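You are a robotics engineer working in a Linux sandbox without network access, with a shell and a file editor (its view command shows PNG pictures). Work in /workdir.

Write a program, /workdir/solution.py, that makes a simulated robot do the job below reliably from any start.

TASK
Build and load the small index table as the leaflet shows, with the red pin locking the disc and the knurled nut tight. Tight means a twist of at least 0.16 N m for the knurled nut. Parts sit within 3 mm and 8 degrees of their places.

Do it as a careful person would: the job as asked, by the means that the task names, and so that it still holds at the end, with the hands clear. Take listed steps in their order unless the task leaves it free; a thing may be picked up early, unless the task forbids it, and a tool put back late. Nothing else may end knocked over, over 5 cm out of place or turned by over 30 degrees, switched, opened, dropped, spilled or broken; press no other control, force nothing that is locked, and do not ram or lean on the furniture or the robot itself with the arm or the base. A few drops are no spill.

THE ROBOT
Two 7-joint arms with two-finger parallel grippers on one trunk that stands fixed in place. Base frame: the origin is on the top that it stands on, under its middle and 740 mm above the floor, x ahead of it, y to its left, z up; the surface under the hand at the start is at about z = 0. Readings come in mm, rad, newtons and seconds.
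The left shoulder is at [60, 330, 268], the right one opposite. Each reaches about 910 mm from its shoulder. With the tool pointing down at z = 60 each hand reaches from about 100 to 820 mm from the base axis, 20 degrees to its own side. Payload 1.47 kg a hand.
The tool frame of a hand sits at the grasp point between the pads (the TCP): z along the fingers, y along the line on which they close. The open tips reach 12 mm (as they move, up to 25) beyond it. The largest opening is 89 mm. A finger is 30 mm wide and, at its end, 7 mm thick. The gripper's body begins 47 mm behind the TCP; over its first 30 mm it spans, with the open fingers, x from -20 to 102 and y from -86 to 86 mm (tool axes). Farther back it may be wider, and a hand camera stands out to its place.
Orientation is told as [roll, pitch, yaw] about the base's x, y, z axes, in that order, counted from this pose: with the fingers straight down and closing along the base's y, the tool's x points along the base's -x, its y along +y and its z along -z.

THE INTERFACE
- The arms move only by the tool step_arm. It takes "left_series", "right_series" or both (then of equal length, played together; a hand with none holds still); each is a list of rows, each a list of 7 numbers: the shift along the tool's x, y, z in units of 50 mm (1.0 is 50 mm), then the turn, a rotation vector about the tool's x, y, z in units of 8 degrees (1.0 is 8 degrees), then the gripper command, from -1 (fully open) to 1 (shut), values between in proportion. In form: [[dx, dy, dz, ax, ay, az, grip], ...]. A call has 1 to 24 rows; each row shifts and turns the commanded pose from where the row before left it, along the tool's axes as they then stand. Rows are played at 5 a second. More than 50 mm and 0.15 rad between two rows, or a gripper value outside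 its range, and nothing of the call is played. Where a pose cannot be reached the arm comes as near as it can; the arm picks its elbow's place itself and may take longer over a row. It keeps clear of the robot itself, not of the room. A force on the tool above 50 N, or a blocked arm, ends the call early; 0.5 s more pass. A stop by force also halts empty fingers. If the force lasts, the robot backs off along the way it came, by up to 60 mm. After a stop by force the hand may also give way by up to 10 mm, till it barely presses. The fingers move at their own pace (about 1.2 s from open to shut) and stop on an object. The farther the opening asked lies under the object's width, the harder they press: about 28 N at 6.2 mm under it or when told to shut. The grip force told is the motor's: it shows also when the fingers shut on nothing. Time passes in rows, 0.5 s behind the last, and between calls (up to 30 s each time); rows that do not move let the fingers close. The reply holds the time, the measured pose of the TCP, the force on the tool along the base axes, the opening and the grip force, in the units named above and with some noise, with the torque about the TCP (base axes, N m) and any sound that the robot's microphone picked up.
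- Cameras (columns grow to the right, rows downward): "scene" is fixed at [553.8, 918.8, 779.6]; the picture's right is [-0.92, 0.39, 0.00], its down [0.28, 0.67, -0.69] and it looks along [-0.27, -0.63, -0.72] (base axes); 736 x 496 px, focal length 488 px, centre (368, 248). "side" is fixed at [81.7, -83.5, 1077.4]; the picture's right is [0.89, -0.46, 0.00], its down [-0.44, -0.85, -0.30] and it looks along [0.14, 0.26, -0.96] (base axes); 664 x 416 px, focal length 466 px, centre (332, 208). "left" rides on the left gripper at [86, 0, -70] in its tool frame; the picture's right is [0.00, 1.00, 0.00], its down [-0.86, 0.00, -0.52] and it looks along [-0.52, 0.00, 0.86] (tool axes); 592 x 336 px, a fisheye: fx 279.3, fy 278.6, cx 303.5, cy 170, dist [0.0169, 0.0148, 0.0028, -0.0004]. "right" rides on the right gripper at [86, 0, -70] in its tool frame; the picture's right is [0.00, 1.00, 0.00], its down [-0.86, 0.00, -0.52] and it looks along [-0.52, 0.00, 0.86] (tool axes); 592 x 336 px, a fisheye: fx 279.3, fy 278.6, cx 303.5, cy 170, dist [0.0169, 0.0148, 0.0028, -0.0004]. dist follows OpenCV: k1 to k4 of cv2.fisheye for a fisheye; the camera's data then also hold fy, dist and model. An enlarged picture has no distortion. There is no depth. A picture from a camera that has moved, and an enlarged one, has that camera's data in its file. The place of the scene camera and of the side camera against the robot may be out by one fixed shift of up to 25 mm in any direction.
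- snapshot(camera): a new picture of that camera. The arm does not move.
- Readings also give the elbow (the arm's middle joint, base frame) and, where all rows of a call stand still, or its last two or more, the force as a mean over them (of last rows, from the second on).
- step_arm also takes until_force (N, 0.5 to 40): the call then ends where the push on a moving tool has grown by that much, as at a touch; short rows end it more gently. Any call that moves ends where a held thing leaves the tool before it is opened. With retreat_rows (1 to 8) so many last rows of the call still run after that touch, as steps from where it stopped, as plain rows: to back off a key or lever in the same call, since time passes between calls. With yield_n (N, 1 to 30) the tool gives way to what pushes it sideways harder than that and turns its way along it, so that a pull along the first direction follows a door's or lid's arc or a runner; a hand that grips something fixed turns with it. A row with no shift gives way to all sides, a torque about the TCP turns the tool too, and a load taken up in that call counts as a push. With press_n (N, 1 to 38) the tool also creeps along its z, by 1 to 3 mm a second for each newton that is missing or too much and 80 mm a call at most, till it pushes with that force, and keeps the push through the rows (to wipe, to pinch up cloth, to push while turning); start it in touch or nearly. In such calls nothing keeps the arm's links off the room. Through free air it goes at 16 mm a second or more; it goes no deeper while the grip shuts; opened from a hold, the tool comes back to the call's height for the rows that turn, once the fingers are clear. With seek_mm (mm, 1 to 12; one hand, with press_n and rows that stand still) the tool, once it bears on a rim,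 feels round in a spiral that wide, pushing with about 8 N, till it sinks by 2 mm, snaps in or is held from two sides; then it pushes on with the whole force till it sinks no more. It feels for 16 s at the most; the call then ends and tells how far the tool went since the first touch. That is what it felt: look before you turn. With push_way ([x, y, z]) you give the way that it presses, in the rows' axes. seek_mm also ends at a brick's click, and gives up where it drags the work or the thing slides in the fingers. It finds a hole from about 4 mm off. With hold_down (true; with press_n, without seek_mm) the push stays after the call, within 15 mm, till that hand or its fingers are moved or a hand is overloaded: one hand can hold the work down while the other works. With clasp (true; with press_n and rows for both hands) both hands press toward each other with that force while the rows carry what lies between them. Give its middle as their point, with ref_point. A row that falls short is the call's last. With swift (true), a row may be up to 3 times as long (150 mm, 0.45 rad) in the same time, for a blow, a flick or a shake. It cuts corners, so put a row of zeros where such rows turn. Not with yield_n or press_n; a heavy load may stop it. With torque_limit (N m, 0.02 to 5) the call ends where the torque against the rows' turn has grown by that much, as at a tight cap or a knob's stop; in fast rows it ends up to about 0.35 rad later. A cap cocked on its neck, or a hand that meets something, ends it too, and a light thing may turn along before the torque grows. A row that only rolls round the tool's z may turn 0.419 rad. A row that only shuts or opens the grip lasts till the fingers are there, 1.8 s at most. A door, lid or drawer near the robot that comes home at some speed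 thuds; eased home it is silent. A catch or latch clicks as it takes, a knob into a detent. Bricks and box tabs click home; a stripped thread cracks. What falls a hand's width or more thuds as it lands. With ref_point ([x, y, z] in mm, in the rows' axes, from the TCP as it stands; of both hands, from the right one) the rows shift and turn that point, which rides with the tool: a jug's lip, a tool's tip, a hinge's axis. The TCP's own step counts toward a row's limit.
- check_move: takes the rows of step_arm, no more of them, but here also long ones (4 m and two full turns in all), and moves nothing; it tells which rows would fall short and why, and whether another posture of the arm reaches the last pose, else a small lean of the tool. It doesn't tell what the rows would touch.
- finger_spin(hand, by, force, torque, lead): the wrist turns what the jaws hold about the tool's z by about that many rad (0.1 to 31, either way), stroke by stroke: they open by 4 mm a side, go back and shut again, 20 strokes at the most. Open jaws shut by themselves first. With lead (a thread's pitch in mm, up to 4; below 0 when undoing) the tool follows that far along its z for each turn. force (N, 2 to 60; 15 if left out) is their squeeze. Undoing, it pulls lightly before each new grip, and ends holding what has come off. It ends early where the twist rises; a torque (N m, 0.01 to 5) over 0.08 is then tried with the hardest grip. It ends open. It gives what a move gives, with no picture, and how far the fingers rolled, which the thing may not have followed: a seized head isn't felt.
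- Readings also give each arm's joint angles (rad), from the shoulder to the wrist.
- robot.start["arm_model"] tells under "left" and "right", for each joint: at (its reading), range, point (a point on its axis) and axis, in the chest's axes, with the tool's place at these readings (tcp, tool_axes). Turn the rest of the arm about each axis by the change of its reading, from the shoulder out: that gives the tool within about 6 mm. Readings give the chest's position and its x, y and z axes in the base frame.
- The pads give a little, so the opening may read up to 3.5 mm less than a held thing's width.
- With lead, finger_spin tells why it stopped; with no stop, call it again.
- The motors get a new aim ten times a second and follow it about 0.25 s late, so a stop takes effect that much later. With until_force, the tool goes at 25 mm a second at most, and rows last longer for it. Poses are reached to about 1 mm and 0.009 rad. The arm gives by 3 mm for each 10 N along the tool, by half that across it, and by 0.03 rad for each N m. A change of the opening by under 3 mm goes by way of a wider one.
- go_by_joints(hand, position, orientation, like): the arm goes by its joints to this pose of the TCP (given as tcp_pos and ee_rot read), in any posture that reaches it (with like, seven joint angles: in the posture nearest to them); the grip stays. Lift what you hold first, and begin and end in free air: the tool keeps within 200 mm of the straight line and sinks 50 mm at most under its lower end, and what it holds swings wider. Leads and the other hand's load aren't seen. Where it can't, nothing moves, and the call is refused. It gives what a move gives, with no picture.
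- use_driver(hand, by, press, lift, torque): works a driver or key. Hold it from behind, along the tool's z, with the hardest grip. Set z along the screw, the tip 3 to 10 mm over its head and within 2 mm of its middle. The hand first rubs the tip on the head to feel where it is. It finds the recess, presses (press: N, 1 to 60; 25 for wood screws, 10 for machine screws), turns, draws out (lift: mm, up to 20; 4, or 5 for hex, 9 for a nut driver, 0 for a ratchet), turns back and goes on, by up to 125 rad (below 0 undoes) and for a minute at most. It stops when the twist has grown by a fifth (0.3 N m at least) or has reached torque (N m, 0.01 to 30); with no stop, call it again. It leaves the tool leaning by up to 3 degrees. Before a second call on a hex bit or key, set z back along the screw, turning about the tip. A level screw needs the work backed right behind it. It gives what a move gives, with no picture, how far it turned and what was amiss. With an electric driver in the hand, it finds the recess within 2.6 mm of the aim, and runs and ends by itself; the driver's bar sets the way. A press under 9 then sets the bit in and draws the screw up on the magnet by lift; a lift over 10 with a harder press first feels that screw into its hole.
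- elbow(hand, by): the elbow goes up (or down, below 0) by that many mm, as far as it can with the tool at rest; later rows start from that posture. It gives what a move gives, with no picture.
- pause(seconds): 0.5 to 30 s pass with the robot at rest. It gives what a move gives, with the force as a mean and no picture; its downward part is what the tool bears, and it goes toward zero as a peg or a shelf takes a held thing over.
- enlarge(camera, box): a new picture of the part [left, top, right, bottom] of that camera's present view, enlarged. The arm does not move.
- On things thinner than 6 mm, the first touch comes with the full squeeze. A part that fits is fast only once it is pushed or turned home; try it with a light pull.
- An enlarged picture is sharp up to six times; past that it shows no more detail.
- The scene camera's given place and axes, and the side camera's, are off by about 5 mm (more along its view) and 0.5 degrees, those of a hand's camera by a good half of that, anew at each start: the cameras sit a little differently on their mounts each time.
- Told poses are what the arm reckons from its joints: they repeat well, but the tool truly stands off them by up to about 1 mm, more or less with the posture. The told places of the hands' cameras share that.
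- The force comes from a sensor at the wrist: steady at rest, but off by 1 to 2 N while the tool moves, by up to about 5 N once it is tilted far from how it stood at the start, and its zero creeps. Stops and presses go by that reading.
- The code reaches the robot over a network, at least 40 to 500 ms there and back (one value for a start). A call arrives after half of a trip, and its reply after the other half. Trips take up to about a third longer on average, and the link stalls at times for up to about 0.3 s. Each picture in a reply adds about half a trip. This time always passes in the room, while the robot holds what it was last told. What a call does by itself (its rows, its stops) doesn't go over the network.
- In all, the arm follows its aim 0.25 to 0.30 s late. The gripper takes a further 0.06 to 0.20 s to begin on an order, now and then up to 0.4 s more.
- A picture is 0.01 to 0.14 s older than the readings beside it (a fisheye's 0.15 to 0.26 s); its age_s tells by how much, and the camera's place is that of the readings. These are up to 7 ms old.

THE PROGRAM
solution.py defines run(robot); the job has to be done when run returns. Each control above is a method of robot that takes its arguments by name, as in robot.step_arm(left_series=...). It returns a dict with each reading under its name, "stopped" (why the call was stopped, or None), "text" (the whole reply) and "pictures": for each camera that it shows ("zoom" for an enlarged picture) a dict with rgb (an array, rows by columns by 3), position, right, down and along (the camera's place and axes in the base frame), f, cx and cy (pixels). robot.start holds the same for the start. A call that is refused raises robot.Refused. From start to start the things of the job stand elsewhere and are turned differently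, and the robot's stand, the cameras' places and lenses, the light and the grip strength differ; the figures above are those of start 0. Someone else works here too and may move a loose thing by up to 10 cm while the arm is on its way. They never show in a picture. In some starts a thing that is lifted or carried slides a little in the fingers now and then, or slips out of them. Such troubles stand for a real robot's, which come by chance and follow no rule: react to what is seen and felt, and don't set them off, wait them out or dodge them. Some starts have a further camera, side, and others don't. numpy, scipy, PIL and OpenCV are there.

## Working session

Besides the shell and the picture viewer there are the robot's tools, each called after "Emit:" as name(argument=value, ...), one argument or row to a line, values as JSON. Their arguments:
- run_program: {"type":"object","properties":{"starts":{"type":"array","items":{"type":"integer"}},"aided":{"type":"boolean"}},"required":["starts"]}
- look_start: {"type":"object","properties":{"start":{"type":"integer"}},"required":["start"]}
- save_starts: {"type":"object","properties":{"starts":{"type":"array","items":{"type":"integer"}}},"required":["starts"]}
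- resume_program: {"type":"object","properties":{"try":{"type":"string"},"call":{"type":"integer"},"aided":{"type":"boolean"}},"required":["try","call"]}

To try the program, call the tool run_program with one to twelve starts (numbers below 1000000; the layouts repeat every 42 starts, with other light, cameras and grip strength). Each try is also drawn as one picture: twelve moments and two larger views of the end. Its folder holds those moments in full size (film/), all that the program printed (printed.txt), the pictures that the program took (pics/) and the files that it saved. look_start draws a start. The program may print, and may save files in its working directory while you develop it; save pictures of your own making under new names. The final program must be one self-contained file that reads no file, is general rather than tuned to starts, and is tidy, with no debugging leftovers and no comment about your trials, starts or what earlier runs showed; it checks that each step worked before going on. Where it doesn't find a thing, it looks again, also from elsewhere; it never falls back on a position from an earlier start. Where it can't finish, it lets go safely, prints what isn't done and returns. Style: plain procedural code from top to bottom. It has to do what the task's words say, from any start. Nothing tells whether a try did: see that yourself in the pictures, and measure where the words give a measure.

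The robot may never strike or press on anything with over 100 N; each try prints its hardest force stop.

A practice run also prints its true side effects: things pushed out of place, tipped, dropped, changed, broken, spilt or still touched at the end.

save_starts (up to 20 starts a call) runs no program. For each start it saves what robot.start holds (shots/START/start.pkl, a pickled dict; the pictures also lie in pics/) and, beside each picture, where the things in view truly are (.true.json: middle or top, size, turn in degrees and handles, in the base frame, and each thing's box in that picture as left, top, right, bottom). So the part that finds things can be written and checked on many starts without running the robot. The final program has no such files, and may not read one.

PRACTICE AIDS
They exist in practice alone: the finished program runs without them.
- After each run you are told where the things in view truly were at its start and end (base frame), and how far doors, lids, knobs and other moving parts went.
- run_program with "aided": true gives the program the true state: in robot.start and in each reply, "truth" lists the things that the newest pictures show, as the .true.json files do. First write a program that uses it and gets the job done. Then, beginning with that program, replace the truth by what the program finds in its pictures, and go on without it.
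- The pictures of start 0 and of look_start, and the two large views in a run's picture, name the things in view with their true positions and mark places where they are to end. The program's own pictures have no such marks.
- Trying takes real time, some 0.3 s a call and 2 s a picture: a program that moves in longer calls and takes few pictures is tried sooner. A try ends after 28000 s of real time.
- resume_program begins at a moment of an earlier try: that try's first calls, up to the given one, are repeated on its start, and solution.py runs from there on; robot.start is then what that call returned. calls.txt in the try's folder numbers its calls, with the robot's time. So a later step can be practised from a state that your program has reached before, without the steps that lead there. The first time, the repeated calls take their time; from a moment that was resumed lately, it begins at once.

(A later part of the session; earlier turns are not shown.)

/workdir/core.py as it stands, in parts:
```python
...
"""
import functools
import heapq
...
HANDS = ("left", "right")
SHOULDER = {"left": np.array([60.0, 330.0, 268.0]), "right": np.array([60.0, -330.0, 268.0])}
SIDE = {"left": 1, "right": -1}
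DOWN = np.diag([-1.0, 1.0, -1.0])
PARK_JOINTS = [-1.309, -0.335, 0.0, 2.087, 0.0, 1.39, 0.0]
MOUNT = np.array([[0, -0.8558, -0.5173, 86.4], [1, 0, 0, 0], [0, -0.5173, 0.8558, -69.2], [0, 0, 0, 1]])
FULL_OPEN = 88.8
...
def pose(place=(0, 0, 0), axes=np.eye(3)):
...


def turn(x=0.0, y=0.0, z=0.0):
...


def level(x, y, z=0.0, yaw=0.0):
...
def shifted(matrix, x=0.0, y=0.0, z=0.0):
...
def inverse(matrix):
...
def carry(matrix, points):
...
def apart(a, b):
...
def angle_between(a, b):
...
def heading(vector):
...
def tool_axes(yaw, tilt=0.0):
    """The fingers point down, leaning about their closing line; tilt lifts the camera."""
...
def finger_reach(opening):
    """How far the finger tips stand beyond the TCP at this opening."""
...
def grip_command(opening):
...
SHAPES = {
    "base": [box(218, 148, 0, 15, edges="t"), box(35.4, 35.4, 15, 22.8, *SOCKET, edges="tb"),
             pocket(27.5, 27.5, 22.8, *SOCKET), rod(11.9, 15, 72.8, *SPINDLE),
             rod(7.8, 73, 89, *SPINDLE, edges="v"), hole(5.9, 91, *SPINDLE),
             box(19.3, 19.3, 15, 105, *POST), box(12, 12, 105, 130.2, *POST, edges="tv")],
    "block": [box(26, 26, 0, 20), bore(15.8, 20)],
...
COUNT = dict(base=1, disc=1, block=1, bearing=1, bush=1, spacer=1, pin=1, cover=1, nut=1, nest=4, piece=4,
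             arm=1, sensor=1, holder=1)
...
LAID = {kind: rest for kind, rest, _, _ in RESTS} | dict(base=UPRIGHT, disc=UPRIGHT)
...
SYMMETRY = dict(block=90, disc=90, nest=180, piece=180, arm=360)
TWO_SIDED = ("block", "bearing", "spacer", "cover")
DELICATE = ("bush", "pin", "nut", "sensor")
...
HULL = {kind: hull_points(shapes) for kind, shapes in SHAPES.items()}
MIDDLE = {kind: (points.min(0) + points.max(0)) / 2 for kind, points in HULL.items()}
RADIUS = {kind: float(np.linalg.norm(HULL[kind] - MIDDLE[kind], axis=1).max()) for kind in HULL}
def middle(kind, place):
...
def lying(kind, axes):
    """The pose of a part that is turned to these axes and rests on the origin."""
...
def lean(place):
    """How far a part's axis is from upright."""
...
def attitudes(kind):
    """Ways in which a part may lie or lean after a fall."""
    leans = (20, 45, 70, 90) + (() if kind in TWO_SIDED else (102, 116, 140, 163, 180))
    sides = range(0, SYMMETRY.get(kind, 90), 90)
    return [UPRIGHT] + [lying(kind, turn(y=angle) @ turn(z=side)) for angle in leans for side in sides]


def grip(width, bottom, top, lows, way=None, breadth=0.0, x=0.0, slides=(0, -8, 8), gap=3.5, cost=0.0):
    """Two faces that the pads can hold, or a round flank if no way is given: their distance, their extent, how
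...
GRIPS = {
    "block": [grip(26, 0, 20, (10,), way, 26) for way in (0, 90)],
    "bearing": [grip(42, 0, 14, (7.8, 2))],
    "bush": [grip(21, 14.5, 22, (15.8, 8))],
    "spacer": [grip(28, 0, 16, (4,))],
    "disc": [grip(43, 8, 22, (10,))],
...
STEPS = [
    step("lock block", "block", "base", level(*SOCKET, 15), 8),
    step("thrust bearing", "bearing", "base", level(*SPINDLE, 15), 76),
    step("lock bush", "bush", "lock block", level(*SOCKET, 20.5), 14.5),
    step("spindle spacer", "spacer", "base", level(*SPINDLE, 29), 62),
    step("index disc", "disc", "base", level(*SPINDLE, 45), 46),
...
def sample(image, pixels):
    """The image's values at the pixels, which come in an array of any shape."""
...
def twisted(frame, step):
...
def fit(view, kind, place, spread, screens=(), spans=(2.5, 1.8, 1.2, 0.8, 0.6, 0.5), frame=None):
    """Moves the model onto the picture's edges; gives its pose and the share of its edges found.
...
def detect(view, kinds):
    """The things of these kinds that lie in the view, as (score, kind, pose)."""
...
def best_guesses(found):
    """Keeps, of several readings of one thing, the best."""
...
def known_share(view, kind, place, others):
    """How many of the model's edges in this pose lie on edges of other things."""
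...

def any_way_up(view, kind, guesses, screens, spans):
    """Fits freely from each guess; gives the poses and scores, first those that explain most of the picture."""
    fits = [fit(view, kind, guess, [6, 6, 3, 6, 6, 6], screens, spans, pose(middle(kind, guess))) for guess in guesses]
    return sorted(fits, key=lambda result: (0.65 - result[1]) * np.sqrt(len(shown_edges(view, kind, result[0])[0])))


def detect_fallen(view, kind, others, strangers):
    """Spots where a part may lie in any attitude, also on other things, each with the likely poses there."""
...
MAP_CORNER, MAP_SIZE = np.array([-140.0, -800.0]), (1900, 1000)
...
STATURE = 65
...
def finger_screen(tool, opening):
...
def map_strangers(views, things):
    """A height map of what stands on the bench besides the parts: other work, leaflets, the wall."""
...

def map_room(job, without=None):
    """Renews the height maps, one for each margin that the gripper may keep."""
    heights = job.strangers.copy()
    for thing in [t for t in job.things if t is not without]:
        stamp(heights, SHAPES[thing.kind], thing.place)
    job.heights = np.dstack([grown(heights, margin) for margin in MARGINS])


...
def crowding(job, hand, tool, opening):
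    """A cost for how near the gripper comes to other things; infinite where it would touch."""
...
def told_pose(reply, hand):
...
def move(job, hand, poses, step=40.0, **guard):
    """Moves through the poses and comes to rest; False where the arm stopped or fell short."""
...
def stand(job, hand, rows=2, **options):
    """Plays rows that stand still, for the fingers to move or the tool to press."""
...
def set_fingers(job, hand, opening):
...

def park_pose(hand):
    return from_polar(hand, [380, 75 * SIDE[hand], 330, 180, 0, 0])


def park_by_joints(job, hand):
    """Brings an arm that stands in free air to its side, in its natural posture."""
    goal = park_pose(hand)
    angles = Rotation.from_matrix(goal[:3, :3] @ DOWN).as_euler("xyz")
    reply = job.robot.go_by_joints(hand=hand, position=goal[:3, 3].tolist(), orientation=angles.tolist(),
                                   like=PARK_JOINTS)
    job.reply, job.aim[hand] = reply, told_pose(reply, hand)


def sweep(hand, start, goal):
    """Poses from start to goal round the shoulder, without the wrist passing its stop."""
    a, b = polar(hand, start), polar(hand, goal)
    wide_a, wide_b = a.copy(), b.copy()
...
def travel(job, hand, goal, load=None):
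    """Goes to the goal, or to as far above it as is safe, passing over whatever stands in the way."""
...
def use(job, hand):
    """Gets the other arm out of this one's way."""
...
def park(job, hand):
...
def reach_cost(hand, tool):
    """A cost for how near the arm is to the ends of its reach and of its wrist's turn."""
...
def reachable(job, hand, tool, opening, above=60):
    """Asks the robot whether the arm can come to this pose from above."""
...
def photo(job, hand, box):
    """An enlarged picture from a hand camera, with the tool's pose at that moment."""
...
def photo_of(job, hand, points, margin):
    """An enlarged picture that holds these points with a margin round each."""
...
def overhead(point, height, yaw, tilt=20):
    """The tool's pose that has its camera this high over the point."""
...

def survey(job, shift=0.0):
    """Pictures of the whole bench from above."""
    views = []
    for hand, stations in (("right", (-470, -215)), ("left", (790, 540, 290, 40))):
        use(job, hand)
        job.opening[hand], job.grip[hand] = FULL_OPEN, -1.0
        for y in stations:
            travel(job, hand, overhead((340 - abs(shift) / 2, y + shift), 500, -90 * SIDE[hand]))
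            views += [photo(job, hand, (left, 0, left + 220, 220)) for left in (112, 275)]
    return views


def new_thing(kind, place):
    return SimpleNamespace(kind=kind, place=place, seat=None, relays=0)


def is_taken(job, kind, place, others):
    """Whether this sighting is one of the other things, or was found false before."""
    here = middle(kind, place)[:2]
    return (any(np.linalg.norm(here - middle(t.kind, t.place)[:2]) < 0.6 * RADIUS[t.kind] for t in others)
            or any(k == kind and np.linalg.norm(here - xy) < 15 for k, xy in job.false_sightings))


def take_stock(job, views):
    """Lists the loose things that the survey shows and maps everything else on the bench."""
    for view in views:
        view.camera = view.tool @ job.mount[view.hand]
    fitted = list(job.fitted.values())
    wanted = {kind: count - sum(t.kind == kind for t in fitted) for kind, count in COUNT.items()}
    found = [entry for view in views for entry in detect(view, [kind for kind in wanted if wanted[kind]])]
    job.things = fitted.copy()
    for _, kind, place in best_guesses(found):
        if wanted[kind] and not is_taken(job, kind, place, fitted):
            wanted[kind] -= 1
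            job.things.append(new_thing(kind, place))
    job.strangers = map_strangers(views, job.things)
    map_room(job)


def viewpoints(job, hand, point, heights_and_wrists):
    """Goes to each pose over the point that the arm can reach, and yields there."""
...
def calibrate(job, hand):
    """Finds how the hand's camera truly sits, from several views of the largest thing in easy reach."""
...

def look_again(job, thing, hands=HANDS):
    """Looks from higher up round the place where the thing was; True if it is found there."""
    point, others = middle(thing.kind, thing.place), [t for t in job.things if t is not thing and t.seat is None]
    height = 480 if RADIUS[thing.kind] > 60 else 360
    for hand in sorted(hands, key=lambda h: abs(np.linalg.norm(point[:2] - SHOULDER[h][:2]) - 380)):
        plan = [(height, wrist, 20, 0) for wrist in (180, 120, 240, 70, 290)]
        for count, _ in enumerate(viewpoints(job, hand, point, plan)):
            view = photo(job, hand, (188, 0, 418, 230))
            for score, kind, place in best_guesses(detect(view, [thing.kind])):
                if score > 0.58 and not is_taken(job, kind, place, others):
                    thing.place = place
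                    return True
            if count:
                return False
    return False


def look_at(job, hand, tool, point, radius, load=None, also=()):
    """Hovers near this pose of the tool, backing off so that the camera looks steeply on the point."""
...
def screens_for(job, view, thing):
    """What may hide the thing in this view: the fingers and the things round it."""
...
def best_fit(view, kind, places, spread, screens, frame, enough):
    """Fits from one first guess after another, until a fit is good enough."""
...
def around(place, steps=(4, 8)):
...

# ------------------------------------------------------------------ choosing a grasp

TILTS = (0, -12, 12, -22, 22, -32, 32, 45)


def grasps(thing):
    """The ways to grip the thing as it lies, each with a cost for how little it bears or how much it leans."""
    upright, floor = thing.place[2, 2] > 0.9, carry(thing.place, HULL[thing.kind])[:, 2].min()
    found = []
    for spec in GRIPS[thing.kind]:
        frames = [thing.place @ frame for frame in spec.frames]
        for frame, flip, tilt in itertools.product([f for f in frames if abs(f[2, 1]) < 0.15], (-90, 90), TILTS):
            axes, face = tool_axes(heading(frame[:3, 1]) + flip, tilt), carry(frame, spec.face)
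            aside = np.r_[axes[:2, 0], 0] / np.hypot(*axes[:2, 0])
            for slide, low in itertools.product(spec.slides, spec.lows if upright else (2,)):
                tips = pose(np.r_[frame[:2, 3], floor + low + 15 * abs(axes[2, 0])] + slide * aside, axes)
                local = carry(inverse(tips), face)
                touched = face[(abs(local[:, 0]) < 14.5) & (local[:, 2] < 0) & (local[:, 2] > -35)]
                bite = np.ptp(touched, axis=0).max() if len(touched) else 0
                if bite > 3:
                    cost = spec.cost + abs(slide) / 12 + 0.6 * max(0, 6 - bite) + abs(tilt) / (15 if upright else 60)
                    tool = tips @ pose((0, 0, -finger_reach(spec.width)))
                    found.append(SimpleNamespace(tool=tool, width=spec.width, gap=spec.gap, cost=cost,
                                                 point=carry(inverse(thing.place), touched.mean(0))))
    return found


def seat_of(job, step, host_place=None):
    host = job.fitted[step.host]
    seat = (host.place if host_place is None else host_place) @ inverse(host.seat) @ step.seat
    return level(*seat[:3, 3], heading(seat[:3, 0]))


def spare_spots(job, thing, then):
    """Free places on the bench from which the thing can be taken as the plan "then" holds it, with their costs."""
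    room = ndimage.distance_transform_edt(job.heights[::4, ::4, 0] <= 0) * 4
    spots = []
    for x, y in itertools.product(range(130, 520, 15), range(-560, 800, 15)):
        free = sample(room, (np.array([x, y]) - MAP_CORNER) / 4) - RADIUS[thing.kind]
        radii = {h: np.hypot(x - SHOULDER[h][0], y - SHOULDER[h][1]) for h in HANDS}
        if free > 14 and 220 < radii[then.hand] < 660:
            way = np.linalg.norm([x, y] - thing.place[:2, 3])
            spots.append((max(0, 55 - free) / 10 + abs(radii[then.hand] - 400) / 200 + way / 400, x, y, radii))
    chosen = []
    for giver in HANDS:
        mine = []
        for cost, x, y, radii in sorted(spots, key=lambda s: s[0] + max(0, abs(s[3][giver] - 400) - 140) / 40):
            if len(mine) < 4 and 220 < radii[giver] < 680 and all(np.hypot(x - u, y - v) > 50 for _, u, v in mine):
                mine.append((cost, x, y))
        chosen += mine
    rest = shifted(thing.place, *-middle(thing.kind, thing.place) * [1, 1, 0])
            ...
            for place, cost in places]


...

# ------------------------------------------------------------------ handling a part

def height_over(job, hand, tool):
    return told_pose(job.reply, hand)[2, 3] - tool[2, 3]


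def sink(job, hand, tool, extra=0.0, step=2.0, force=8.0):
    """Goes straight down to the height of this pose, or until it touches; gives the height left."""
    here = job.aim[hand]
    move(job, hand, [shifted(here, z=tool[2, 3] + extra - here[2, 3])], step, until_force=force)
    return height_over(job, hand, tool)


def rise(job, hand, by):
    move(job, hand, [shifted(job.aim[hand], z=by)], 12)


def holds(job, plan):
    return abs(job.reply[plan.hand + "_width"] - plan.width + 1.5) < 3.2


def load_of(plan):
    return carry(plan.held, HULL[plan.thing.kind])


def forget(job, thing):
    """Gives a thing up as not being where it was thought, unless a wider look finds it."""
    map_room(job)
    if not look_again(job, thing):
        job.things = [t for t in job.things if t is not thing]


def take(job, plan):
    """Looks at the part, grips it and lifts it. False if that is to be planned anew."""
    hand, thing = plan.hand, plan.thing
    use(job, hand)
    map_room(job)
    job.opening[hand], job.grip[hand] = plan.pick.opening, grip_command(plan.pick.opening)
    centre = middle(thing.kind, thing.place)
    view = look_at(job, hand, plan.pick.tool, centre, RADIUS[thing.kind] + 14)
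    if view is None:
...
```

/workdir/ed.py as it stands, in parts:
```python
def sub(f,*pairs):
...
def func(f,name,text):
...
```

View /workdir/pics/ov.png

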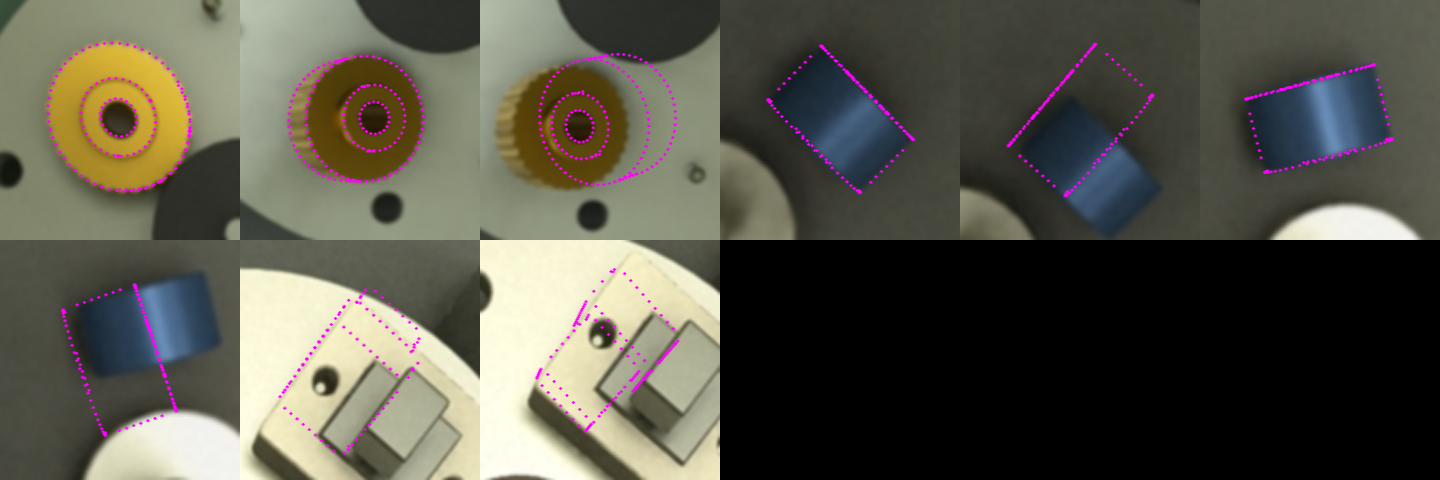

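```bash
cd /workdir && python3 - <<'E'
from ed import *
import re
P='src/p2_parts.py'
sub(P,'''    leans = (20, 45, 70, 90) + (() if kind in TWO_SIDED else (102, 116, 140, 163, 180))
''','''    leans = (20, 45, 70, 90, 102, 116, 140, 163, 180)[:1 if kind == "disc" else 4 if kind in TWO_SIDED else None]
''')
L='src/p5_look.py'
func(L,'survey','''
def survey(job, shift=0.0):
    """Yields pictures of the whole bench from above."""
    for hand, stations in (("right", (-470, -215)), ("left", (790, 540, 290, 40))):
        use(job, hand)
        open_wide(job, hand)
        for y in stations:
            travel(job, hand, overhead((340 - abs(shift) / 2, y + shift), 500, -90 * SIDE[hand]))
            for left in (112, 275):
                yield photo(job, hand, (left, 0, left + 220, 220))
''')
func(L,'new_thing','''
def new_thing(kind, place, lost=False):
    """A part on the bench. It counts as fallen while it does not lie there the way that parts are laid out."""
    return SimpleNamespace(kind=kind, place=place, seat=None, relays=0, lost=lost, fallen=False)
''')
func(L,'is_taken','''
def is_level(thing, tolerance=0.1):
    return abs(lean(thing.place) - lean(LAID[thing.kind])) < tolerance


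def lay(thing, place, tolerance=7):
    """Notes where a thing lies, making it level where it is all but level."""
    kind, rest = thing.kind, LAID[thing.kind]
    if kind in TWO_SIDED and lean(place) > 135:
        place = place @ pose(2 * MIDDLE[kind], turn(x=180))
    thing.place, thing.lost, thing.fallen = place, False, True
    if is_level(thing, tolerance):
        centre, flat = middle(kind, place), level(0, 0, 0, heading(place[:3, :3] @ rest[0, :3])) @ rest
        thing.fallen = centre[2] > middle(kind, flat)[2] + 5
        thing.place = shifted(flat, *(centre - middle(kind, flat)) * [1, 1, thing.fallen])
''')
func(L,'take_stock','''
def take_stock(job, views):
    """Lists the things that the survey shows and maps everything else on the bench."""
    for view in views:
        view.camera = view.tool @ job.mount[view.hand]
    job.things = []
    for _, kind, place in best_guesses([entry for view in views for entry in detect(view, COUNT)]):
        if sum(t.kind == kind for t in job.things) < COUNT[kind]:
            job.things.append(new_thing(kind, place))
    job.strangers = map_strangers(views, job.things)
    map_room(job)
''')
func(L,'look_again','''
def views_over(job, thing):
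    """Yields wide pictures of the place where the thing was, from one side after another."""
    point, height = middle(thing.kind, thing.place), 480 if RADIUS[thing.kind] > 60 else 360
    for hand in sorted(HANDS, key=lambda h: abs(np.linalg.norm(point[:2] - SHOULDER[h][:2]) - 380)):
        open_wide(job, hand)
        for _ in viewpoints(job, hand, point, [(height, wrist, 20, 0) for wrist in (180, 70, 290, 120, 240)]):
            yield photo(job, hand, (188, 0, 418, 230))


def sightings(job, view, thing, others):
    """Yields, for each spot of the view where the thing may lie, its likely poses."""
    if not thing.fallen or thing.kind == "disc":
        yield from ([place] for _, _, place in best_guesses(detect(view, [thing.kind]))
                    if known_share(view, thing.kind, place, others) < 0.5)
    yield from detect_fallen(view, thing.kind, others, job.strangers)


def look_again(job, thing):
    """Looks for a thing round the place where it was, then all over the bench; True if it is found."""
    kind, others = thing.kind, [t for t in job.things if t is not thing]
    map_room(job)
    for view in itertools.chain(itertools.islice(views_over(job, thing), 2), survey(job, 60), survey(job, -60)):
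        for guesses in sightings(job, view, thing, others):
            zoom = photo_of(job, view.hand, [middle(kind, guesses[0])], RADIUS[kind] + 12)
            place, score = any_way_up(zoom, kind, guesses, [finger_screen(zoom.tool, FULL_OPEN)])[0]
            if score - max(0.0, known_share(zoom, kind, place, others) - 0.25) > 0.75:
                lay(thing, place)
                clear_strangers(job, thing)
                return True
    return False


def find_base_again(job):
    """Looks for the base anew, and takes what is fitted on it along."""
    base, job.base_in_doubt = job.fitted["base"], False
    for view in itertools.islice(views_over(job, base), 2):
        for _, _, place in best_guesses(detect(view, ["base"])):
            return shift_work(job, place @ inverse(base.place))


def shift_work(job, change):
    for thing in job.fitted.values():
        thing.place = change @ thing.place
''')
F='src/p3b_find.py'
sub(F,'def any_way_up(view, kind, guesses, screens, spans):','def any_way_up(view, kind, guesses, screens, spans=(3.5, 2.5, 1.8, 1.2, 0.8, 0.6, 0.5)):')
R='src/p3c_room.py'
sub(R,'def map_room(','''def clear_strangers(job, thing):
    """Takes a part off the map of strangers, where it stands if the first survey did not know it."""
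    patches = ndimage.label(job.strangers == STATURE)[0]
    own = patches == sample(patches, middle(thing.kind, thing.place)[:2] - MAP_CORNER)
    if own.sum() < 4 * (RADIUS[thing.kind] + 15) ** 2:
        job.strangers[own] = 0


def map_room(''')
M='src/p4_move.py'
sub(M,'def park_pose(','''def open_wide(job, hand):
    """Has the fingers open fully during the next move."""
    job.opening[hand], job.grip[hand] = FULL_OPEN, -1.0


def park_pose(''')
func(M,'park_by_joints','''
def park_by_joints(job, hand):
    """Brings an arm that stands in free air to its side, in its natural posture."""
    goal = park_pose(hand)
    angles = Rotation.from_matrix(goal[:3, :3] @ DOWN).as_euler("xyz")
    try:
        job.reply = job.robot.go_by_joints(hand=hand, position=goal[:3, 3].tolist(), orientation=angles.tolist(),
                                           like=PARK_JOINTS)
        job.aim[hand] = told_pose(job.reply, hand)
    except job.robot.Refused:
        travel(job, hand, goal)
''')
open('src/p6_plan.py','w').write('''

# ------------------------------------------------------------------ choosing a grasp

TILTS = (0, -12, 12, -22, 22, -32, 32, 45)


def finger_places(thing, spec):
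    """The leans, shifts aside and heights at which the finger tips may be set round the thing."""
    if thing.fallen and not is_level(thing):
        return itertools.product(TILTS + (58, 68, 76), {*spec.slides, -14, 14}, (2, 6, 11, 17, 24))
    lows = spec.lows if lean(thing.place) < 1 else (2,)
    return itertools.product(TILTS, spec.slides, {*lows, 2, 5, 8} if thing.fallen and lows else lows)


def grasps(thing):
    """The ways to grip the thing as it lies, each with a cost for how little it bears or how much it leans."""
    floor, found = carry(thing.place, HULL[thing.kind])[:, 2].min(), []
    for spec, own in [(spec, own) for spec in GRIPS[thing.kind] for own in spec.frames]:
        centre, line = (thing.place @ own)[:3, 3], (thing.place @ own)[:3, 1]
        if abs(line[2]) > (0.45 if thing.fallen else 0.15):
            continue
        # The pads turn a leaning part square between them as they shut.
        place = twisted(pose(centre), [0, 0, 0, *np.degrees(line[2]) * np.cross([0, 0, 1], line)]) @ thing.place
        face, hull = carry(place @ own, spec.face), carry(place, HULL[thing.kind])
        for flip, (tilt, slide, low) in itertools.product((-90, 90), finger_places(thing, spec)):
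            axes = tool_axes(heading(line) + flip, tilt)
            aside = np.r_[axes[:2, 0], 0] / np.hypot(*axes[:2, 0])
            tips = pose(np.r_[centre[:2], floor + low + 15 * abs(axes[2, 0])] + slide * aside, axes)
            local, body = (face - tips[:3, 3]) @ axes, (hull - tips[:3, 3]) @ axes
            inside = np.minimum(15 - abs(local[:, 0]), np.where(local[:, 2] > -35, -local[:, 2], 0))
            in_way = (abs(body[:, 0]) < 16) & (body[:, 2] < 1) & ((abs(body[:, 1]) > spec.width / 2 + 1.2) | (body[:, 2] < -60))
            touched = face[inside > 0.4]
            if inside.max() < 3.5 or in_way.any() or np.ptp(touched, axis=0).max() < 3:
                continue
            bite = min(inside.max(), np.ptp(touched, axis=0).max())
            cost = (spec.cost + abs(slide) / 12 + 0.4 * max(0, 6 - bite) + 0.15 * max(0, 10 - bite) + 6 * abs(line[2])
                    + abs(tilt) / (15 if lean(thing.place) < 1 else 60))
            tool = tips @ pose((0, 0, -finger_reach(spec.width)))
            found.append(SimpleNamespace(tool=tool, width=spec.width, gap=spec.gap, play=round(25 * abs(line[2])), cost=cost,
                                         held=inverse(tool) @ place, point=carry(inverse(place), touched.mean(0))))
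    return found


def righting_grasps(thing):
    """The grasps of a fallen part, each with a way to lay it on the bench; the nearer to its right way up, the cheaper."""
    goals = ((lean(LAID[thing.kind]), 0), (90, 5), (180, 0 if thing.kind in TWO_SIDED else 10))
    tilts = np.arange(-34, 78, 2)
    tools = np.array([tool_axes(0, tilt) for tilt in tilts])
    found = []
    for grasp, (goal, extra) in itertools.product(grasps(thing), goals):
        axes = tools @ grasp.held[:3, :3]
        off = abs(np.degrees(np.arccos(np.clip(axes[:, 2, 2], -1, 1))) - goal)
        costs = np.where(off < 11, off / 4 + abs(tilts) / 60 + extra, np.inf)
        rest = lying(thing.kind, axes[costs.argmin()])
        tips = carry(rest @ inverse(grasp.held), [(x, 0, finger_reach(grasp.width)) for x in (-15, 15)])
        if costs.min() < np.inf and tips[:, 2].min() > 0.5:
            found.append(SimpleNamespace(**{**vars(grasp), "cost": grasp.cost + costs.min(), "rest": rest}))
    return found


def seat_of(job, step, host_place=None):
    host = job.fitted[step.host]
    seat = (host.place if host_place is None else host_place) @ inverse(host.seat) @ step.seat
    return level(*seat[:3, 3], heading(seat[:3, 0]))


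def spare_spots(job, thing, taker):
    """Free places on the bench that the taker's hand reaches, as frames turned all ways, with their costs."""
    room = ndimage.distance_transform_edt(job.heights[::4, ::4, 0] <= 0) * 4
    spots = []
    for x, y in itertools.product(range(130, 520, 15), range(-560, 800, 15)):
        free = sample(room, (np.array([x, y]) - MAP_CORNER) / 4) - RADIUS[thing.kind]
        radii = {h: np.hypot(x - SHOULDER[h][0], y - SHOULDER[h][1]) for h in HANDS}
        if free > 14 and 220 < radii[taker] < 660:
            way = np.linalg.norm([x, y] - thing.place[:2, 3])
            spots.append((max(0, 55 - free) / 10 + abs(radii[taker] - 400) / 200 + way / 400, x, y, radii))
    chosen = set()
    for giver in HANDS:
        mine = []
        for cost, x, y, radii in sorted(spots, key=lambda s: s[0] + max(0, abs(s[3][giver] - 400) - 140) / 40):
            if len(mine) < 4 and 220 < radii[giver] < 680 and all(np.hypot(x - u, y - v) > 50 for _, u, v in mine):
                mine.append((cost, x, y))
        chosen.update(mine)
    return [(level(x, y, 0, yaw), cost) for cost, x, y in sorted(chosen) for yaw in range(0, 360, 30)]


def alike(a, b, distance, angle):
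    return apart(a, b) < distance and angle_between(a, b) < angle


def stop_cost(job, hand, tool, opening):
    """What speaks against opening or shutting the fingers in this pose."""
    cost = reach_cost(hand, tool)
    if cost == np.inf:
        return cost
    return cost + crowding(job, hand, tool, opening) + 3 * sum(h == hand and alike(tool, t, 25, 20) for h, t in job.mishaps)


def cheapest(job, thing, choices, targets, limit=np.inf, anywhere=False, hope=0.0):
    """The cheapest plan that takes the thing by one of the grasps to one of that grasp's targets.

    With anywhere, the thing may lie wherever it suits. Hope is what a target is expected to cost at the least."""
    stops, verdicts, queue, order = {}, [], [], itertools.count()

    def stop(hand, tool, opening):
        key = (hand, opening, *np.round(tool[:3].ravel() * 20 + 0.013).astype(int))
        if key not in stops:
            stops[key] = SimpleNamespace(tool=tool, opening=opening, cost=stop_cost(job, hand, tool, opening))
        return stops[key]

    def in_reach(hand, there):
        known = [ok for h, tool, ok in verdicts if h == hand and alike(tool, there.tool, 1 if ok else 6, 5)]
        if not known:
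            known.append(len(verdicts) < 150 and reachable(job, hand, there.tool, there.opening))
            verdicts.append((hand, there.tool, known[0]))
        return known[0]

    def consider(price, **plan):
        if price < limit:
            heapq.heappush(queue, (price, next(order), plan))

    for grasp, hand in itertools.product(choices, HANDS):
        for play, extra in ((11, 0), (5, 4))[:1 + thing.fallen]:
            consider(2 * grasp.cost + 0.4 * (hand != job.hand) + extra + hope, hand=hand, grasp=grasp, play=play)
    while queue:
        price, _, plan = heapq.heappop(queue)
        hand, grasp = plan["hand"], plan["grasp"]
        if "pick" not in plan:
            pick = stop(hand, grasp.tool, grasp.width + grasp.play + plan["play"])
            consider(price + (0 if anywhere else pick.cost), pick=pick, **plan)
        elif "drop" not in plan:
            for target, extra in targets(grasp):
                drop = stop(hand, target @ inverse(grasp.held), grasp.width + 2 * grasp.gap)
                consider(price - hope + drop.cost + extra, drop=drop, target=target, relay=extra > 0, **plan)
        elif (anywhere or in_reach(hand, plan["pick"])) and in_reach(hand, plan["drop"]):
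            return SimpleNamespace(thing=thing, price=price, width=grasp.width, point=grasp.point, held=grasp.held, **plan)
    return None


def is_entered(thing, step, seat):
    """Whether the part already stands in its seat, if not all the way."""
    error = thing.place[:3, 3] - seat[:3, 3]
    return lean(thing.place) < 1 and np.hypot(*error[:2]) < 4.5 and -4 < error[2] < step.depth - 2.5


def choose_plan(job, thing, step):
    """The best way to bring the thing to its seat, or first to a spare spot, turning it up if it has fallen over."""
    map_room(job, without=thing)
    kind, seat = thing.kind, seat_of(job, step)
    if not is_level(thing) and lean(thing.place) > 0.1:
        spots = spare_spots(job, thing, min(HANDS, key=lambda hand: apart(pose(SHOULDER[hand]), seat)))
        return cheapest(job, thing, righting_grasps(thing), lambda g: [(s @ g.rest, cost) for s, cost in spots], hope=5)
    seats = [(seat @ level(0, 0, 0, yaw), 0) for yaw in range(0, 360, SYMMETRY.get(kind, 15))]
    choices = grasps(thing)
    fitting = [g for g in choices if kind != "nut" or abs(g.held[2, 2]) > 0.999 and np.hypot(*g.held[:2, 3]) < 1]
    if is_entered(thing, step, seat):
        nearest = min(seats, key=lambda entry: angle_between(entry[0], thing.place))
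        return cheapest(job, thing, fitting, lambda _: [nearest])
    direct = cheapest(job, thing, fitting, lambda _: seats)
    limit = np.inf if direct is None else direct.price - 5
    then = cheapest(job, thing, fitting, lambda _: seats, limit, anywhere=True) if thing.relays < 5 else None
    if then is None:
        return direct
    places = [(spot @ lying(kind, thing.place[:3, :3]), cost) for spot, cost in spare_spots(job, thing, then.hand)]
    places = [(p, cost + stop_cost(job, then.hand, p @ inverse(then.held), then.width + 11)) for p, cost in places]
    return cheapest(job, thing, choices, lambda _: places, limit - then.price + 3, hope=2) or direct
''')
open('src/p7_act.py','w').write('''

# ------------------------------------------------------------------ handling a part

# For each go at a seat: the push in newtons and the width of the spiral that feels for the way in.
GENTLE_EFFORTS = ((3, 2), (3, 4), (4, 3), (6, 4))
FIRM_EFFORTS = ((6, 3), (9, 4), (9, 4), (12, 5))
THREAD_LENGTH = 8.4


def height_over(job, hand, tool):
    return told_pose(job.reply, hand)[2, 3] - tool[2, 3]


def sink(job, hand, tool, extra=0.0, step=2.0, force=8.0):
    """Goes straight down to the height of this pose, or until it touches; gives the height left."""
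    here = job.aim[hand]
    move(job, hand, [shifted(here, z=tool[2, 3] + extra - here[2, 3])], step, until_force=force)
    return height_over(job, hand, tool)


def rise(job, hand, by, **guard):
    return move(job, hand, [shifted(job.aim[hand], z=by)], 12, **guard)


def holds(job, plan):
    return abs(job.reply[plan.hand + "_width"] - plan.width + 1.5) < 3.2


def load_of(plan):
    return carry(plan.held, HULL[plan.thing.kind])


def let_go(job, hand, opening):
    job.held = None
    set_fingers(job, hand, opening)
    rise(job, hand, 20)


def leaning(place, frame, angles):
    """The pose swung by each of the angles, both ways, about the frame's y axis."""
    return [twisted(frame, [0, 0, 0, 0, sign * angle, 0]) @ place for angle in angles for sign in (-1, 1)]


def find_closely(job, view, thing):
    """The thing's pose in a close picture, and how well it shows there."""
    centre, screens = middle(thing.kind, thing.place), screens_for(job, view, thing)
    if not thing.fallen:
        return best_fit(view, thing.kind, around(thing.place), [5, 5, 0.5, 0.01, 0.01, 5], screens, pose(centre), 0.9)
    guesses = around(thing.place, (5,)) + [shifted(thing.place, z=up) for up in (-6, 6, 12)]
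    guesses += [place for yaw in (0, 90) for place in leaning(thing.place, level(*centre, yaw), (12, 24))]
    return any_way_up(view, thing.kind, guesses, screens)[0]


def take(job, plan):
    """Looks at the part and grips it. False if that is to be planned anew."""
    hand, thing, before = plan.hand, plan.thing, plan.thing.place
    use(job, hand)
    map_room(job)
    job.opening[hand], job.grip[hand] = plan.pick.opening, grip_command(plan.pick.opening)
    view = look_at(job, hand, plan.pick.tool, middle(thing.kind, before), RADIUS[thing.kind] + 14)
    if view is None:
        job.mishaps.append((hand, plan.pick.tool))
        return False
    place, score = find_closely(job, view, thing)
    if score < 0.68:
        thing.lost = True
        return False
    lay(thing, place)
    moved = np.linalg.norm(middle(thing.kind, thing.place) - middle(thing.kind, before))
    if moved > (3 if thing.fallen else 5) or angle_between(thing.place, before) > (5 if thing.fallen else 8):
        return False
    tool = thing.place @ inverse(before) @ plan.pick.tool
    if travel(job, hand, tool) and sink(job, hand, tool, step=2 if thing.fallen else 4, force=6) < 2.5:
        job.opening[hand], job.grip[hand] = plan.width, 1.0
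        stand(job, hand, 3)
        if holds(job, plan):
            job.held, plan.origin = thing, tool @ plan.held
            measure_grip(job, plan)
            map_room(job, without=thing)
            return True
    job.mishaps.append((hand, plan.pick.tool))
    let_go(job, hand, plan.pick.opening)
    lay(thing, thing.place)
    return False


def has_slipped(job, plan):
    """Whether the part has left the fingers; it then counts as lost somewhere below them."""
    if job.held and not holds(job, plan):
        thing = plan.thing
        print(f"The {thing.kind} slipped out of the fingers.")
        thing.place = shifted(thing.place, *(middle(thing.kind, job.aim[plan.hand] @ plan.held)
                                             - middle(thing.kind, thing.place))[:2])
        thing.lost = thing.fallen = True
        let_go(job, plan.hand, plan.drop.opening)
    return job.held is None


def put_down(job, plan, target):
    """Sets the held part down; where the arm cannot get there, back where it came from."""
    hand, thing, tool = plan.hand, plan.thing, target @ inverse(plan.held)
    arrived = travel(job, hand, tool, load_of(plan))
    if has_slipped(job, plan):
        return
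    if not arrived and target is not plan.origin:
        job.mishaps.append((hand, plan.drop.tool))
        return put_down(job, plan, plan.origin)
    sink(job, hand, tool, 12, step=4, force=6)
    sink(job, hand, tool, -4, step=1, force=4)
    if not has_slipped(job, plan):
        lay(thing, shifted(target, *(told_pose(job.reply, hand) @ plan.held - target)[:2, 3]), 13)
        let_go(job, hand, plan.drop.opening + 4)


def photo_of_load(job, plan):
    kind = plan.thing.kind
    return photo_of(job, plan.hand, [middle(kind, job.aim[plan.hand] @ plan.held)], min(85, RADIUS[kind] + 10))


def measure_grip(job, plan):
    """Finds how the part sits in the fingers that have just shut on it."""
    view = photo_of_load(job, plan)
    between = carry(inverse(view.tool) @ plan.origin, plan.point)
    plan.held = pose(between * [1, 0, 1], plan.held[:3, :3]) @ pose(-plan.point)
    place, score = fit(view, plan.thing.kind, view.tool @ plan.held, [0.5, 1, 0.7, 0.05, 0.05, 1.5],
                       [finger_screen(view.tool, plan.width)], frame=view.tool @ pose(between))
    if score > 0.5:
        plan.held = inverse(view.tool) @ place
    if plan.thing.fallen:
        measure_held(job, view, plan)


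def measure_held(job, view, plan):
    """Follows the part if it has slid down or swung in the fingers."""
    kind, expected = plan.thing.kind, view.tool @ plan.held
    frame = level(*carry(expected, plan.point), heading(view.tool[:3, 1]) - 90)
    screens = screens_for(job, view, plan.thing)
    place, score = fit(view, kind, expected, [0.1, 0.3, 0.2, 0.03, 0.1, 0.3], screens, (0.8, 0.6, 0.5), frame)
    guesses = [shifted(expected, z=-drop) for drop in (0, 3, 6, 9, -3, -6)] + leaning(expected, frame, (8, 16, 25))
    slid, better = best_fit(view, kind, guesses, [0.5, 0.5, 5, 0.2, 4, 1], screens, frame, 0.92)
    if better > score + 0.05:
        place, score = slid, better
    if score > 0.4:
        plan.held = inverse(view.tool) @ place
    return score


def measure_seat(job, view, step, plan):
    """Finds the part that carries the seat and sets the target by it; False if it is not as it should be."""
    host, seat = job.fitted[step.host], seat_of(job, step)
    screens = screens_for(job, view, host)
    if job.held:
        screens.append((SHAPES[job.held.kind], view.tool @ plan.held))
    guesses = around(host.place, (3, 7))
    if step.kind == "pin":
        guesses += [host.place @ level(0, 0, 0, yaw) for yaw in range(-44, 45, 4)]
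    place, score = best_fit(view, host.kind, guesses, [3, 3, 0.4, 0.01, 0.01, 0.7], screens,
                            level(*seat[:2, 3], seat[2, 3] + step.depth), 0.9)
    found, turned = seat_of(job, step, place), angle_between(place, host.place)
    if score > 0.55 and step.kind == "pin" and turned > 3:
        host.place, host.seat, host.fallen = place, None, True
        del job.fitted[step.host]
        return False
    if score < 0.5 or apart(found, seat) > (12 if score > 0.8 else 5):
        job.base_in_doubt = True
        return False
    plan.target = found @ inverse(seat) @ min(seats_of(job, step), key=lambda s: angle_between(s, plan.target))
    plan.target[2, 3] = step.seat[2, 3]
    return True


def line_up(job, plan, step):
    """Measures the held part and its seat in one picture and brings the part just over the seat."""
    hand, in_hand = plan.hand, middle(step.kind, plan.held)
    entry = shifted(plan.target, z=step.depth)[:3, 3]
    if step.kind == "disc":
        view = look_at(job, hand, plan.drop.tool, entry, 30, load_of(plan)) and photo_of_load(job, plan)
    else:
        view = look_at(job, hand, plan.drop.tool, entry, max(28, RADIUS[step.kind]), load_of(plan), [in_hand])
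    if view is None or not holds(job, plan):
        return False
    measure_held(job, view, plan)
    if step.kind != "disc" and not measure_seat(job, view, step, plan):
        return False
    tool = plan.target @ inverse(plan.held)
    return travel(job, hand, tool, load_of(plan)) and sink(job, hand, tool, step.depth + 7, step=4) < step.depth + 10


def press_home(job, plan, push, spiral):
    """Lowers the held part into its seat, feeling for the way in wherever it catches."""
    hand, kind, last = plan.hand, plan.thing.kind, np.inf
    goal = shifted(plan.target, z=THREAD_LENGTH * (kind == "nut"))
    while holds(job, plan):
        left = sink(job, hand, goal @ inverse(plan.held), -2, step=0.7 if kind in DELICATE else 1.6, force=push)
        if last < np.inf or left > 2.6:
            measure_held(job, photo_of_load(job, plan), plan)
            left = height_over(job, hand, goal @ inverse(plan.held))
        if left < 2.6:
            return holds(job, plan)
        if left > last - 1.5 or abs(lean(job.aim[hand] @ plan.held)) > 7 or not holds(job, plan):
            break
        last = left
        stand(job, hand, press_n=push, seek_mm=spiral, push_way=(-job.aim[hand][2, :3]).tolist())
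    return False


def tighten(job, plan):
    """Spins the nut down its thread; True once it is tight."""
    for _ in range(6):
        job.reply = job.robot.finger_spin(hand=plan.hand, by=25, force=15, torque=0.3, lead=1.25)
        job.aim[plan.hand] = told_pose(job.reply, plan.hand)
        if job.reply["stopped"]:
            return "twist" in job.reply["stopped"]
    return False


def insert(job, plan, step, entered):
    """Brings the held part into its seat and lets go of it there. True if it is then to be looked for in the seat."""
    hand, thing = plan.hand, plan.thing
    plan.firm = step.kind != "nut"
    for push, spiral in GENTLE_EFFORTS if step.kind in DELICATE else FIRM_EFFORTS:
        if entered and step.kind in SYMMETRY:
            place = level(*(job.aim[hand] @ plan.held)[:3, 3], heading(plan.target[:3, 0]))
            move(job, hand, [place @ inverse(plan.held)], until_force=15)
        if not entered and not line_up(job, plan, step):
            break
        if press_home(job, plan, push, spiral):
            plan.firm = plan.firm or tighten(job, plan)
            thing.place = plan.target
            let_go(job, hand, plan.drop.opening)
            return True
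        if not holds(job, plan):
            break
        rise(job, hand, max(5, step.depth + 15 - height_over(job, hand, plan.target @ inverse(plan.held))))
        entered = False
    if has_slipped(job, plan):
        return np.linalg.norm((thing.place - plan.target)[:2, 3]) < 12
    job.mishaps.append((hand, plan.drop.tool))
    put_down(job, plan, plan.origin)
    return False


def is_seated(job, plan, step):
    """Looks whether the part sits where it belongs."""
    thing, centre = plan.thing, middle(step.kind, plan.target)
    thing.place, thing.fallen, thing.lost = plan.target, True, True
    map_room(job)
    view = look_at(job, plan.hand, plan.drop.tool, centre, RADIUS[step.kind] + 8)
    if view is None:
        return False
    guesses = [shifted(plan.target, z=up) for up in np.arange(0, min(step.depth, 50) + 2, 4)]
    place, score = best_fit(view, step.kind, guesses, [1.5, 1.5, 2, 1.5, 1.5, 3], screens_for(job, view, thing),
                            pose(centre), 0.85)
    if score < 0.62:
        return False
    lay(thing, place)
    error = middle(step.kind, place) - centre
    if np.hypot(*error[:2]) > 4.5 or error[2] > 3.2 or angle_between(place, plan.target) > 6:
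        return False
    thing.place = level(*place[:2, 3], step.seat[2, 3], heading(place[:3, 0]))
    return True


def note_fitted(job, step, thing):
    """Books the part as fitted, its pose told the way round that the leaflet's seat has it."""
    period, yaw = SYMMETRY.get(step.kind, 1), heading(seat_of(job, step)[:3, 0])
    yaw += (heading(thing.place[:3, 0]) - yaw + period / 2) % period - period / 2
    thing.place, thing.seat = level(*thing.place[:3, 3], yaw), step.seat
    job.fitted[step.name] = thing
    print("Fitted:", step.name)


def loose_parts(job, step):
    """The parts that may serve for this step, the most urgent first; looks for any that are lost."""
    loose = [t for t in job.things if t.kind == step.kind and t.seat is None]
    if not loose:
        loose.append(new_thing(step.kind, job.fitted["base"].place @ LAID[step.kind], lost=True))
    for thing in [t for t in loose if t.lost]:
        job.things = [t for t in job.things if t is not thing]
        if look_again(job, thing):
            job.things.append(thing)
    return sorted((t for t in loose if not t.lost),
                  key=lambda t: (not t.fallen, -t.relays, apart(t.place, seat_of(job, step))))


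def attempt(job, step):
    """One go at a step of the leaflet; False if no part for it is to be found."""
    if job.base_in_doubt:
        find_base_again(job)
    loose, seat = loose_parts(job, step), seat_of(job, step)
    plan = next(filter(None, (choose_plan(job, thing, step) for thing in loose)), None)
    if plan is None:
        for thing in loose[:1]:
            thing.lost = True
        return bool(loose)
    entered = is_entered(plan.thing, step, seat)
    if step.kind == "disc" and not plan.relay and not entered:
        map_room(job)
        view = look_at(job, plan.hand, plan.drop.tool, carry(seat, (15, -15, 0)), 85)
        if view is None:
            job.mishaps.append((plan.hand, plan.drop.tool))
        if view is None or not measure_seat(job, view, step, plan):
            return True
    if not take(job, plan):
        return True
    if not entered and not rise(job, plan.hand, 14, until_force=20) and not has_slipped(job, plan):
        job.mishaps.append((plan.hand, plan.pick.tool))
        put_down(job, plan, plan.origin)
    elif plan.relay and job.held:
        plan.thing.relays += 1
        put_down(job, plan, plan.target)
    elif job.held and insert(job, plan, step, entered) and is_seated(job, plan, step) and plan.firm:
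        note_fitted(job, step, plan.thing)
    return True


# ------------------------------------------------------------------ the job

def new_job(robot):
    job = SimpleNamespace(
        robot=robot, reply=robot.start, hand=HANDS[0], held=None, things=[], fitted={}, mishaps=[],
        base_in_doubt=False, aim={h: told_pose(robot.start, h) for h in HANDS}, grip={h: -1.0 for h in HANDS},
        opening={h: FULL_OPEN for h in HANDS}, mount={h: MOUNT for h in HANDS}, strangers=np.zeros(MAP_SIZE, np.int16))
    map_room(job)
    return job


def prepare(job):
    """Looks over the bench, sets up the cameras and finds the base."""
    for hand in HANDS:
        park_by_joints(job, hand)
    for shift in (0, 60, -60):
        views = list(survey(job, shift))
        take_stock(job, views)
        if any(t.kind == "base" for t in job.things):
            break
    for hand in HANDS:
        calibrate(job, hand)
    take_stock(job, views)
    for base in [t for t in job.things if t.kind == "base"]:
        base.seat, job.fitted["base"] = np.eye(4), base


def steps_left(job):
    return [step for step in STEPS if step.name not in job.fitted]


def build(job):
    """Works through the leaflet in its order, trying each step again as often as is reasonable."""
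    tries = collections.Counter()
    while "base" in job.fitted and steps_left(job):
        step = steps_left(job)[0]
        tries[step.name] += 1
        if tries[step.name] > 20 or not attempt(job, step):
            return


def clear_hands(job):
    """Sets down what is still held and takes both arms away from the work."""
    if job.held:
        sink(job, job.hand, level(0, 0, 20), force=4)
        let_go(job, job.hand, job.opening[job.hand] + 11)
    map_room(job)
    for hand in HANDS:
        park(job, hand)


def run(robot):
    job = new_job(robot)
    try:
        prepare(job)
        build(job)
    except robot.Refused as refusal:
        print("The robot refused a move:", refusal)
    clear_hands(job)
    left = [step.name for step in steps_left(job)]
    print("Not done: " + ", ".join(left) if left else "The index table is built and loaded.")
''')
sub('src/p6_plan.py','''def spare_spots(''','''def seats_of(job, step):
    """The poses in which the part may go into its seat."""
    return [seat_of(job, step) @ level(0, 0, 0, yaw) for yaw in range(0, 360, SYMMETRY.get(step.kind, 15))]


def spare_spots(''','''[(seat @ level(0, 0, 0, yaw), 0) for yaw in range(0, 360, SYMMETRY.get(kind, 15))]''','[(place, 0) for place in seats_of(job, step)]')
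sub('src/p1_geo.py','import functools','import collections\nimport functools')
E
python3 build.py && python3 -c "import core" && python3 -m pyflakes core.py 2>/dev/null
```

```text
(no output)
```

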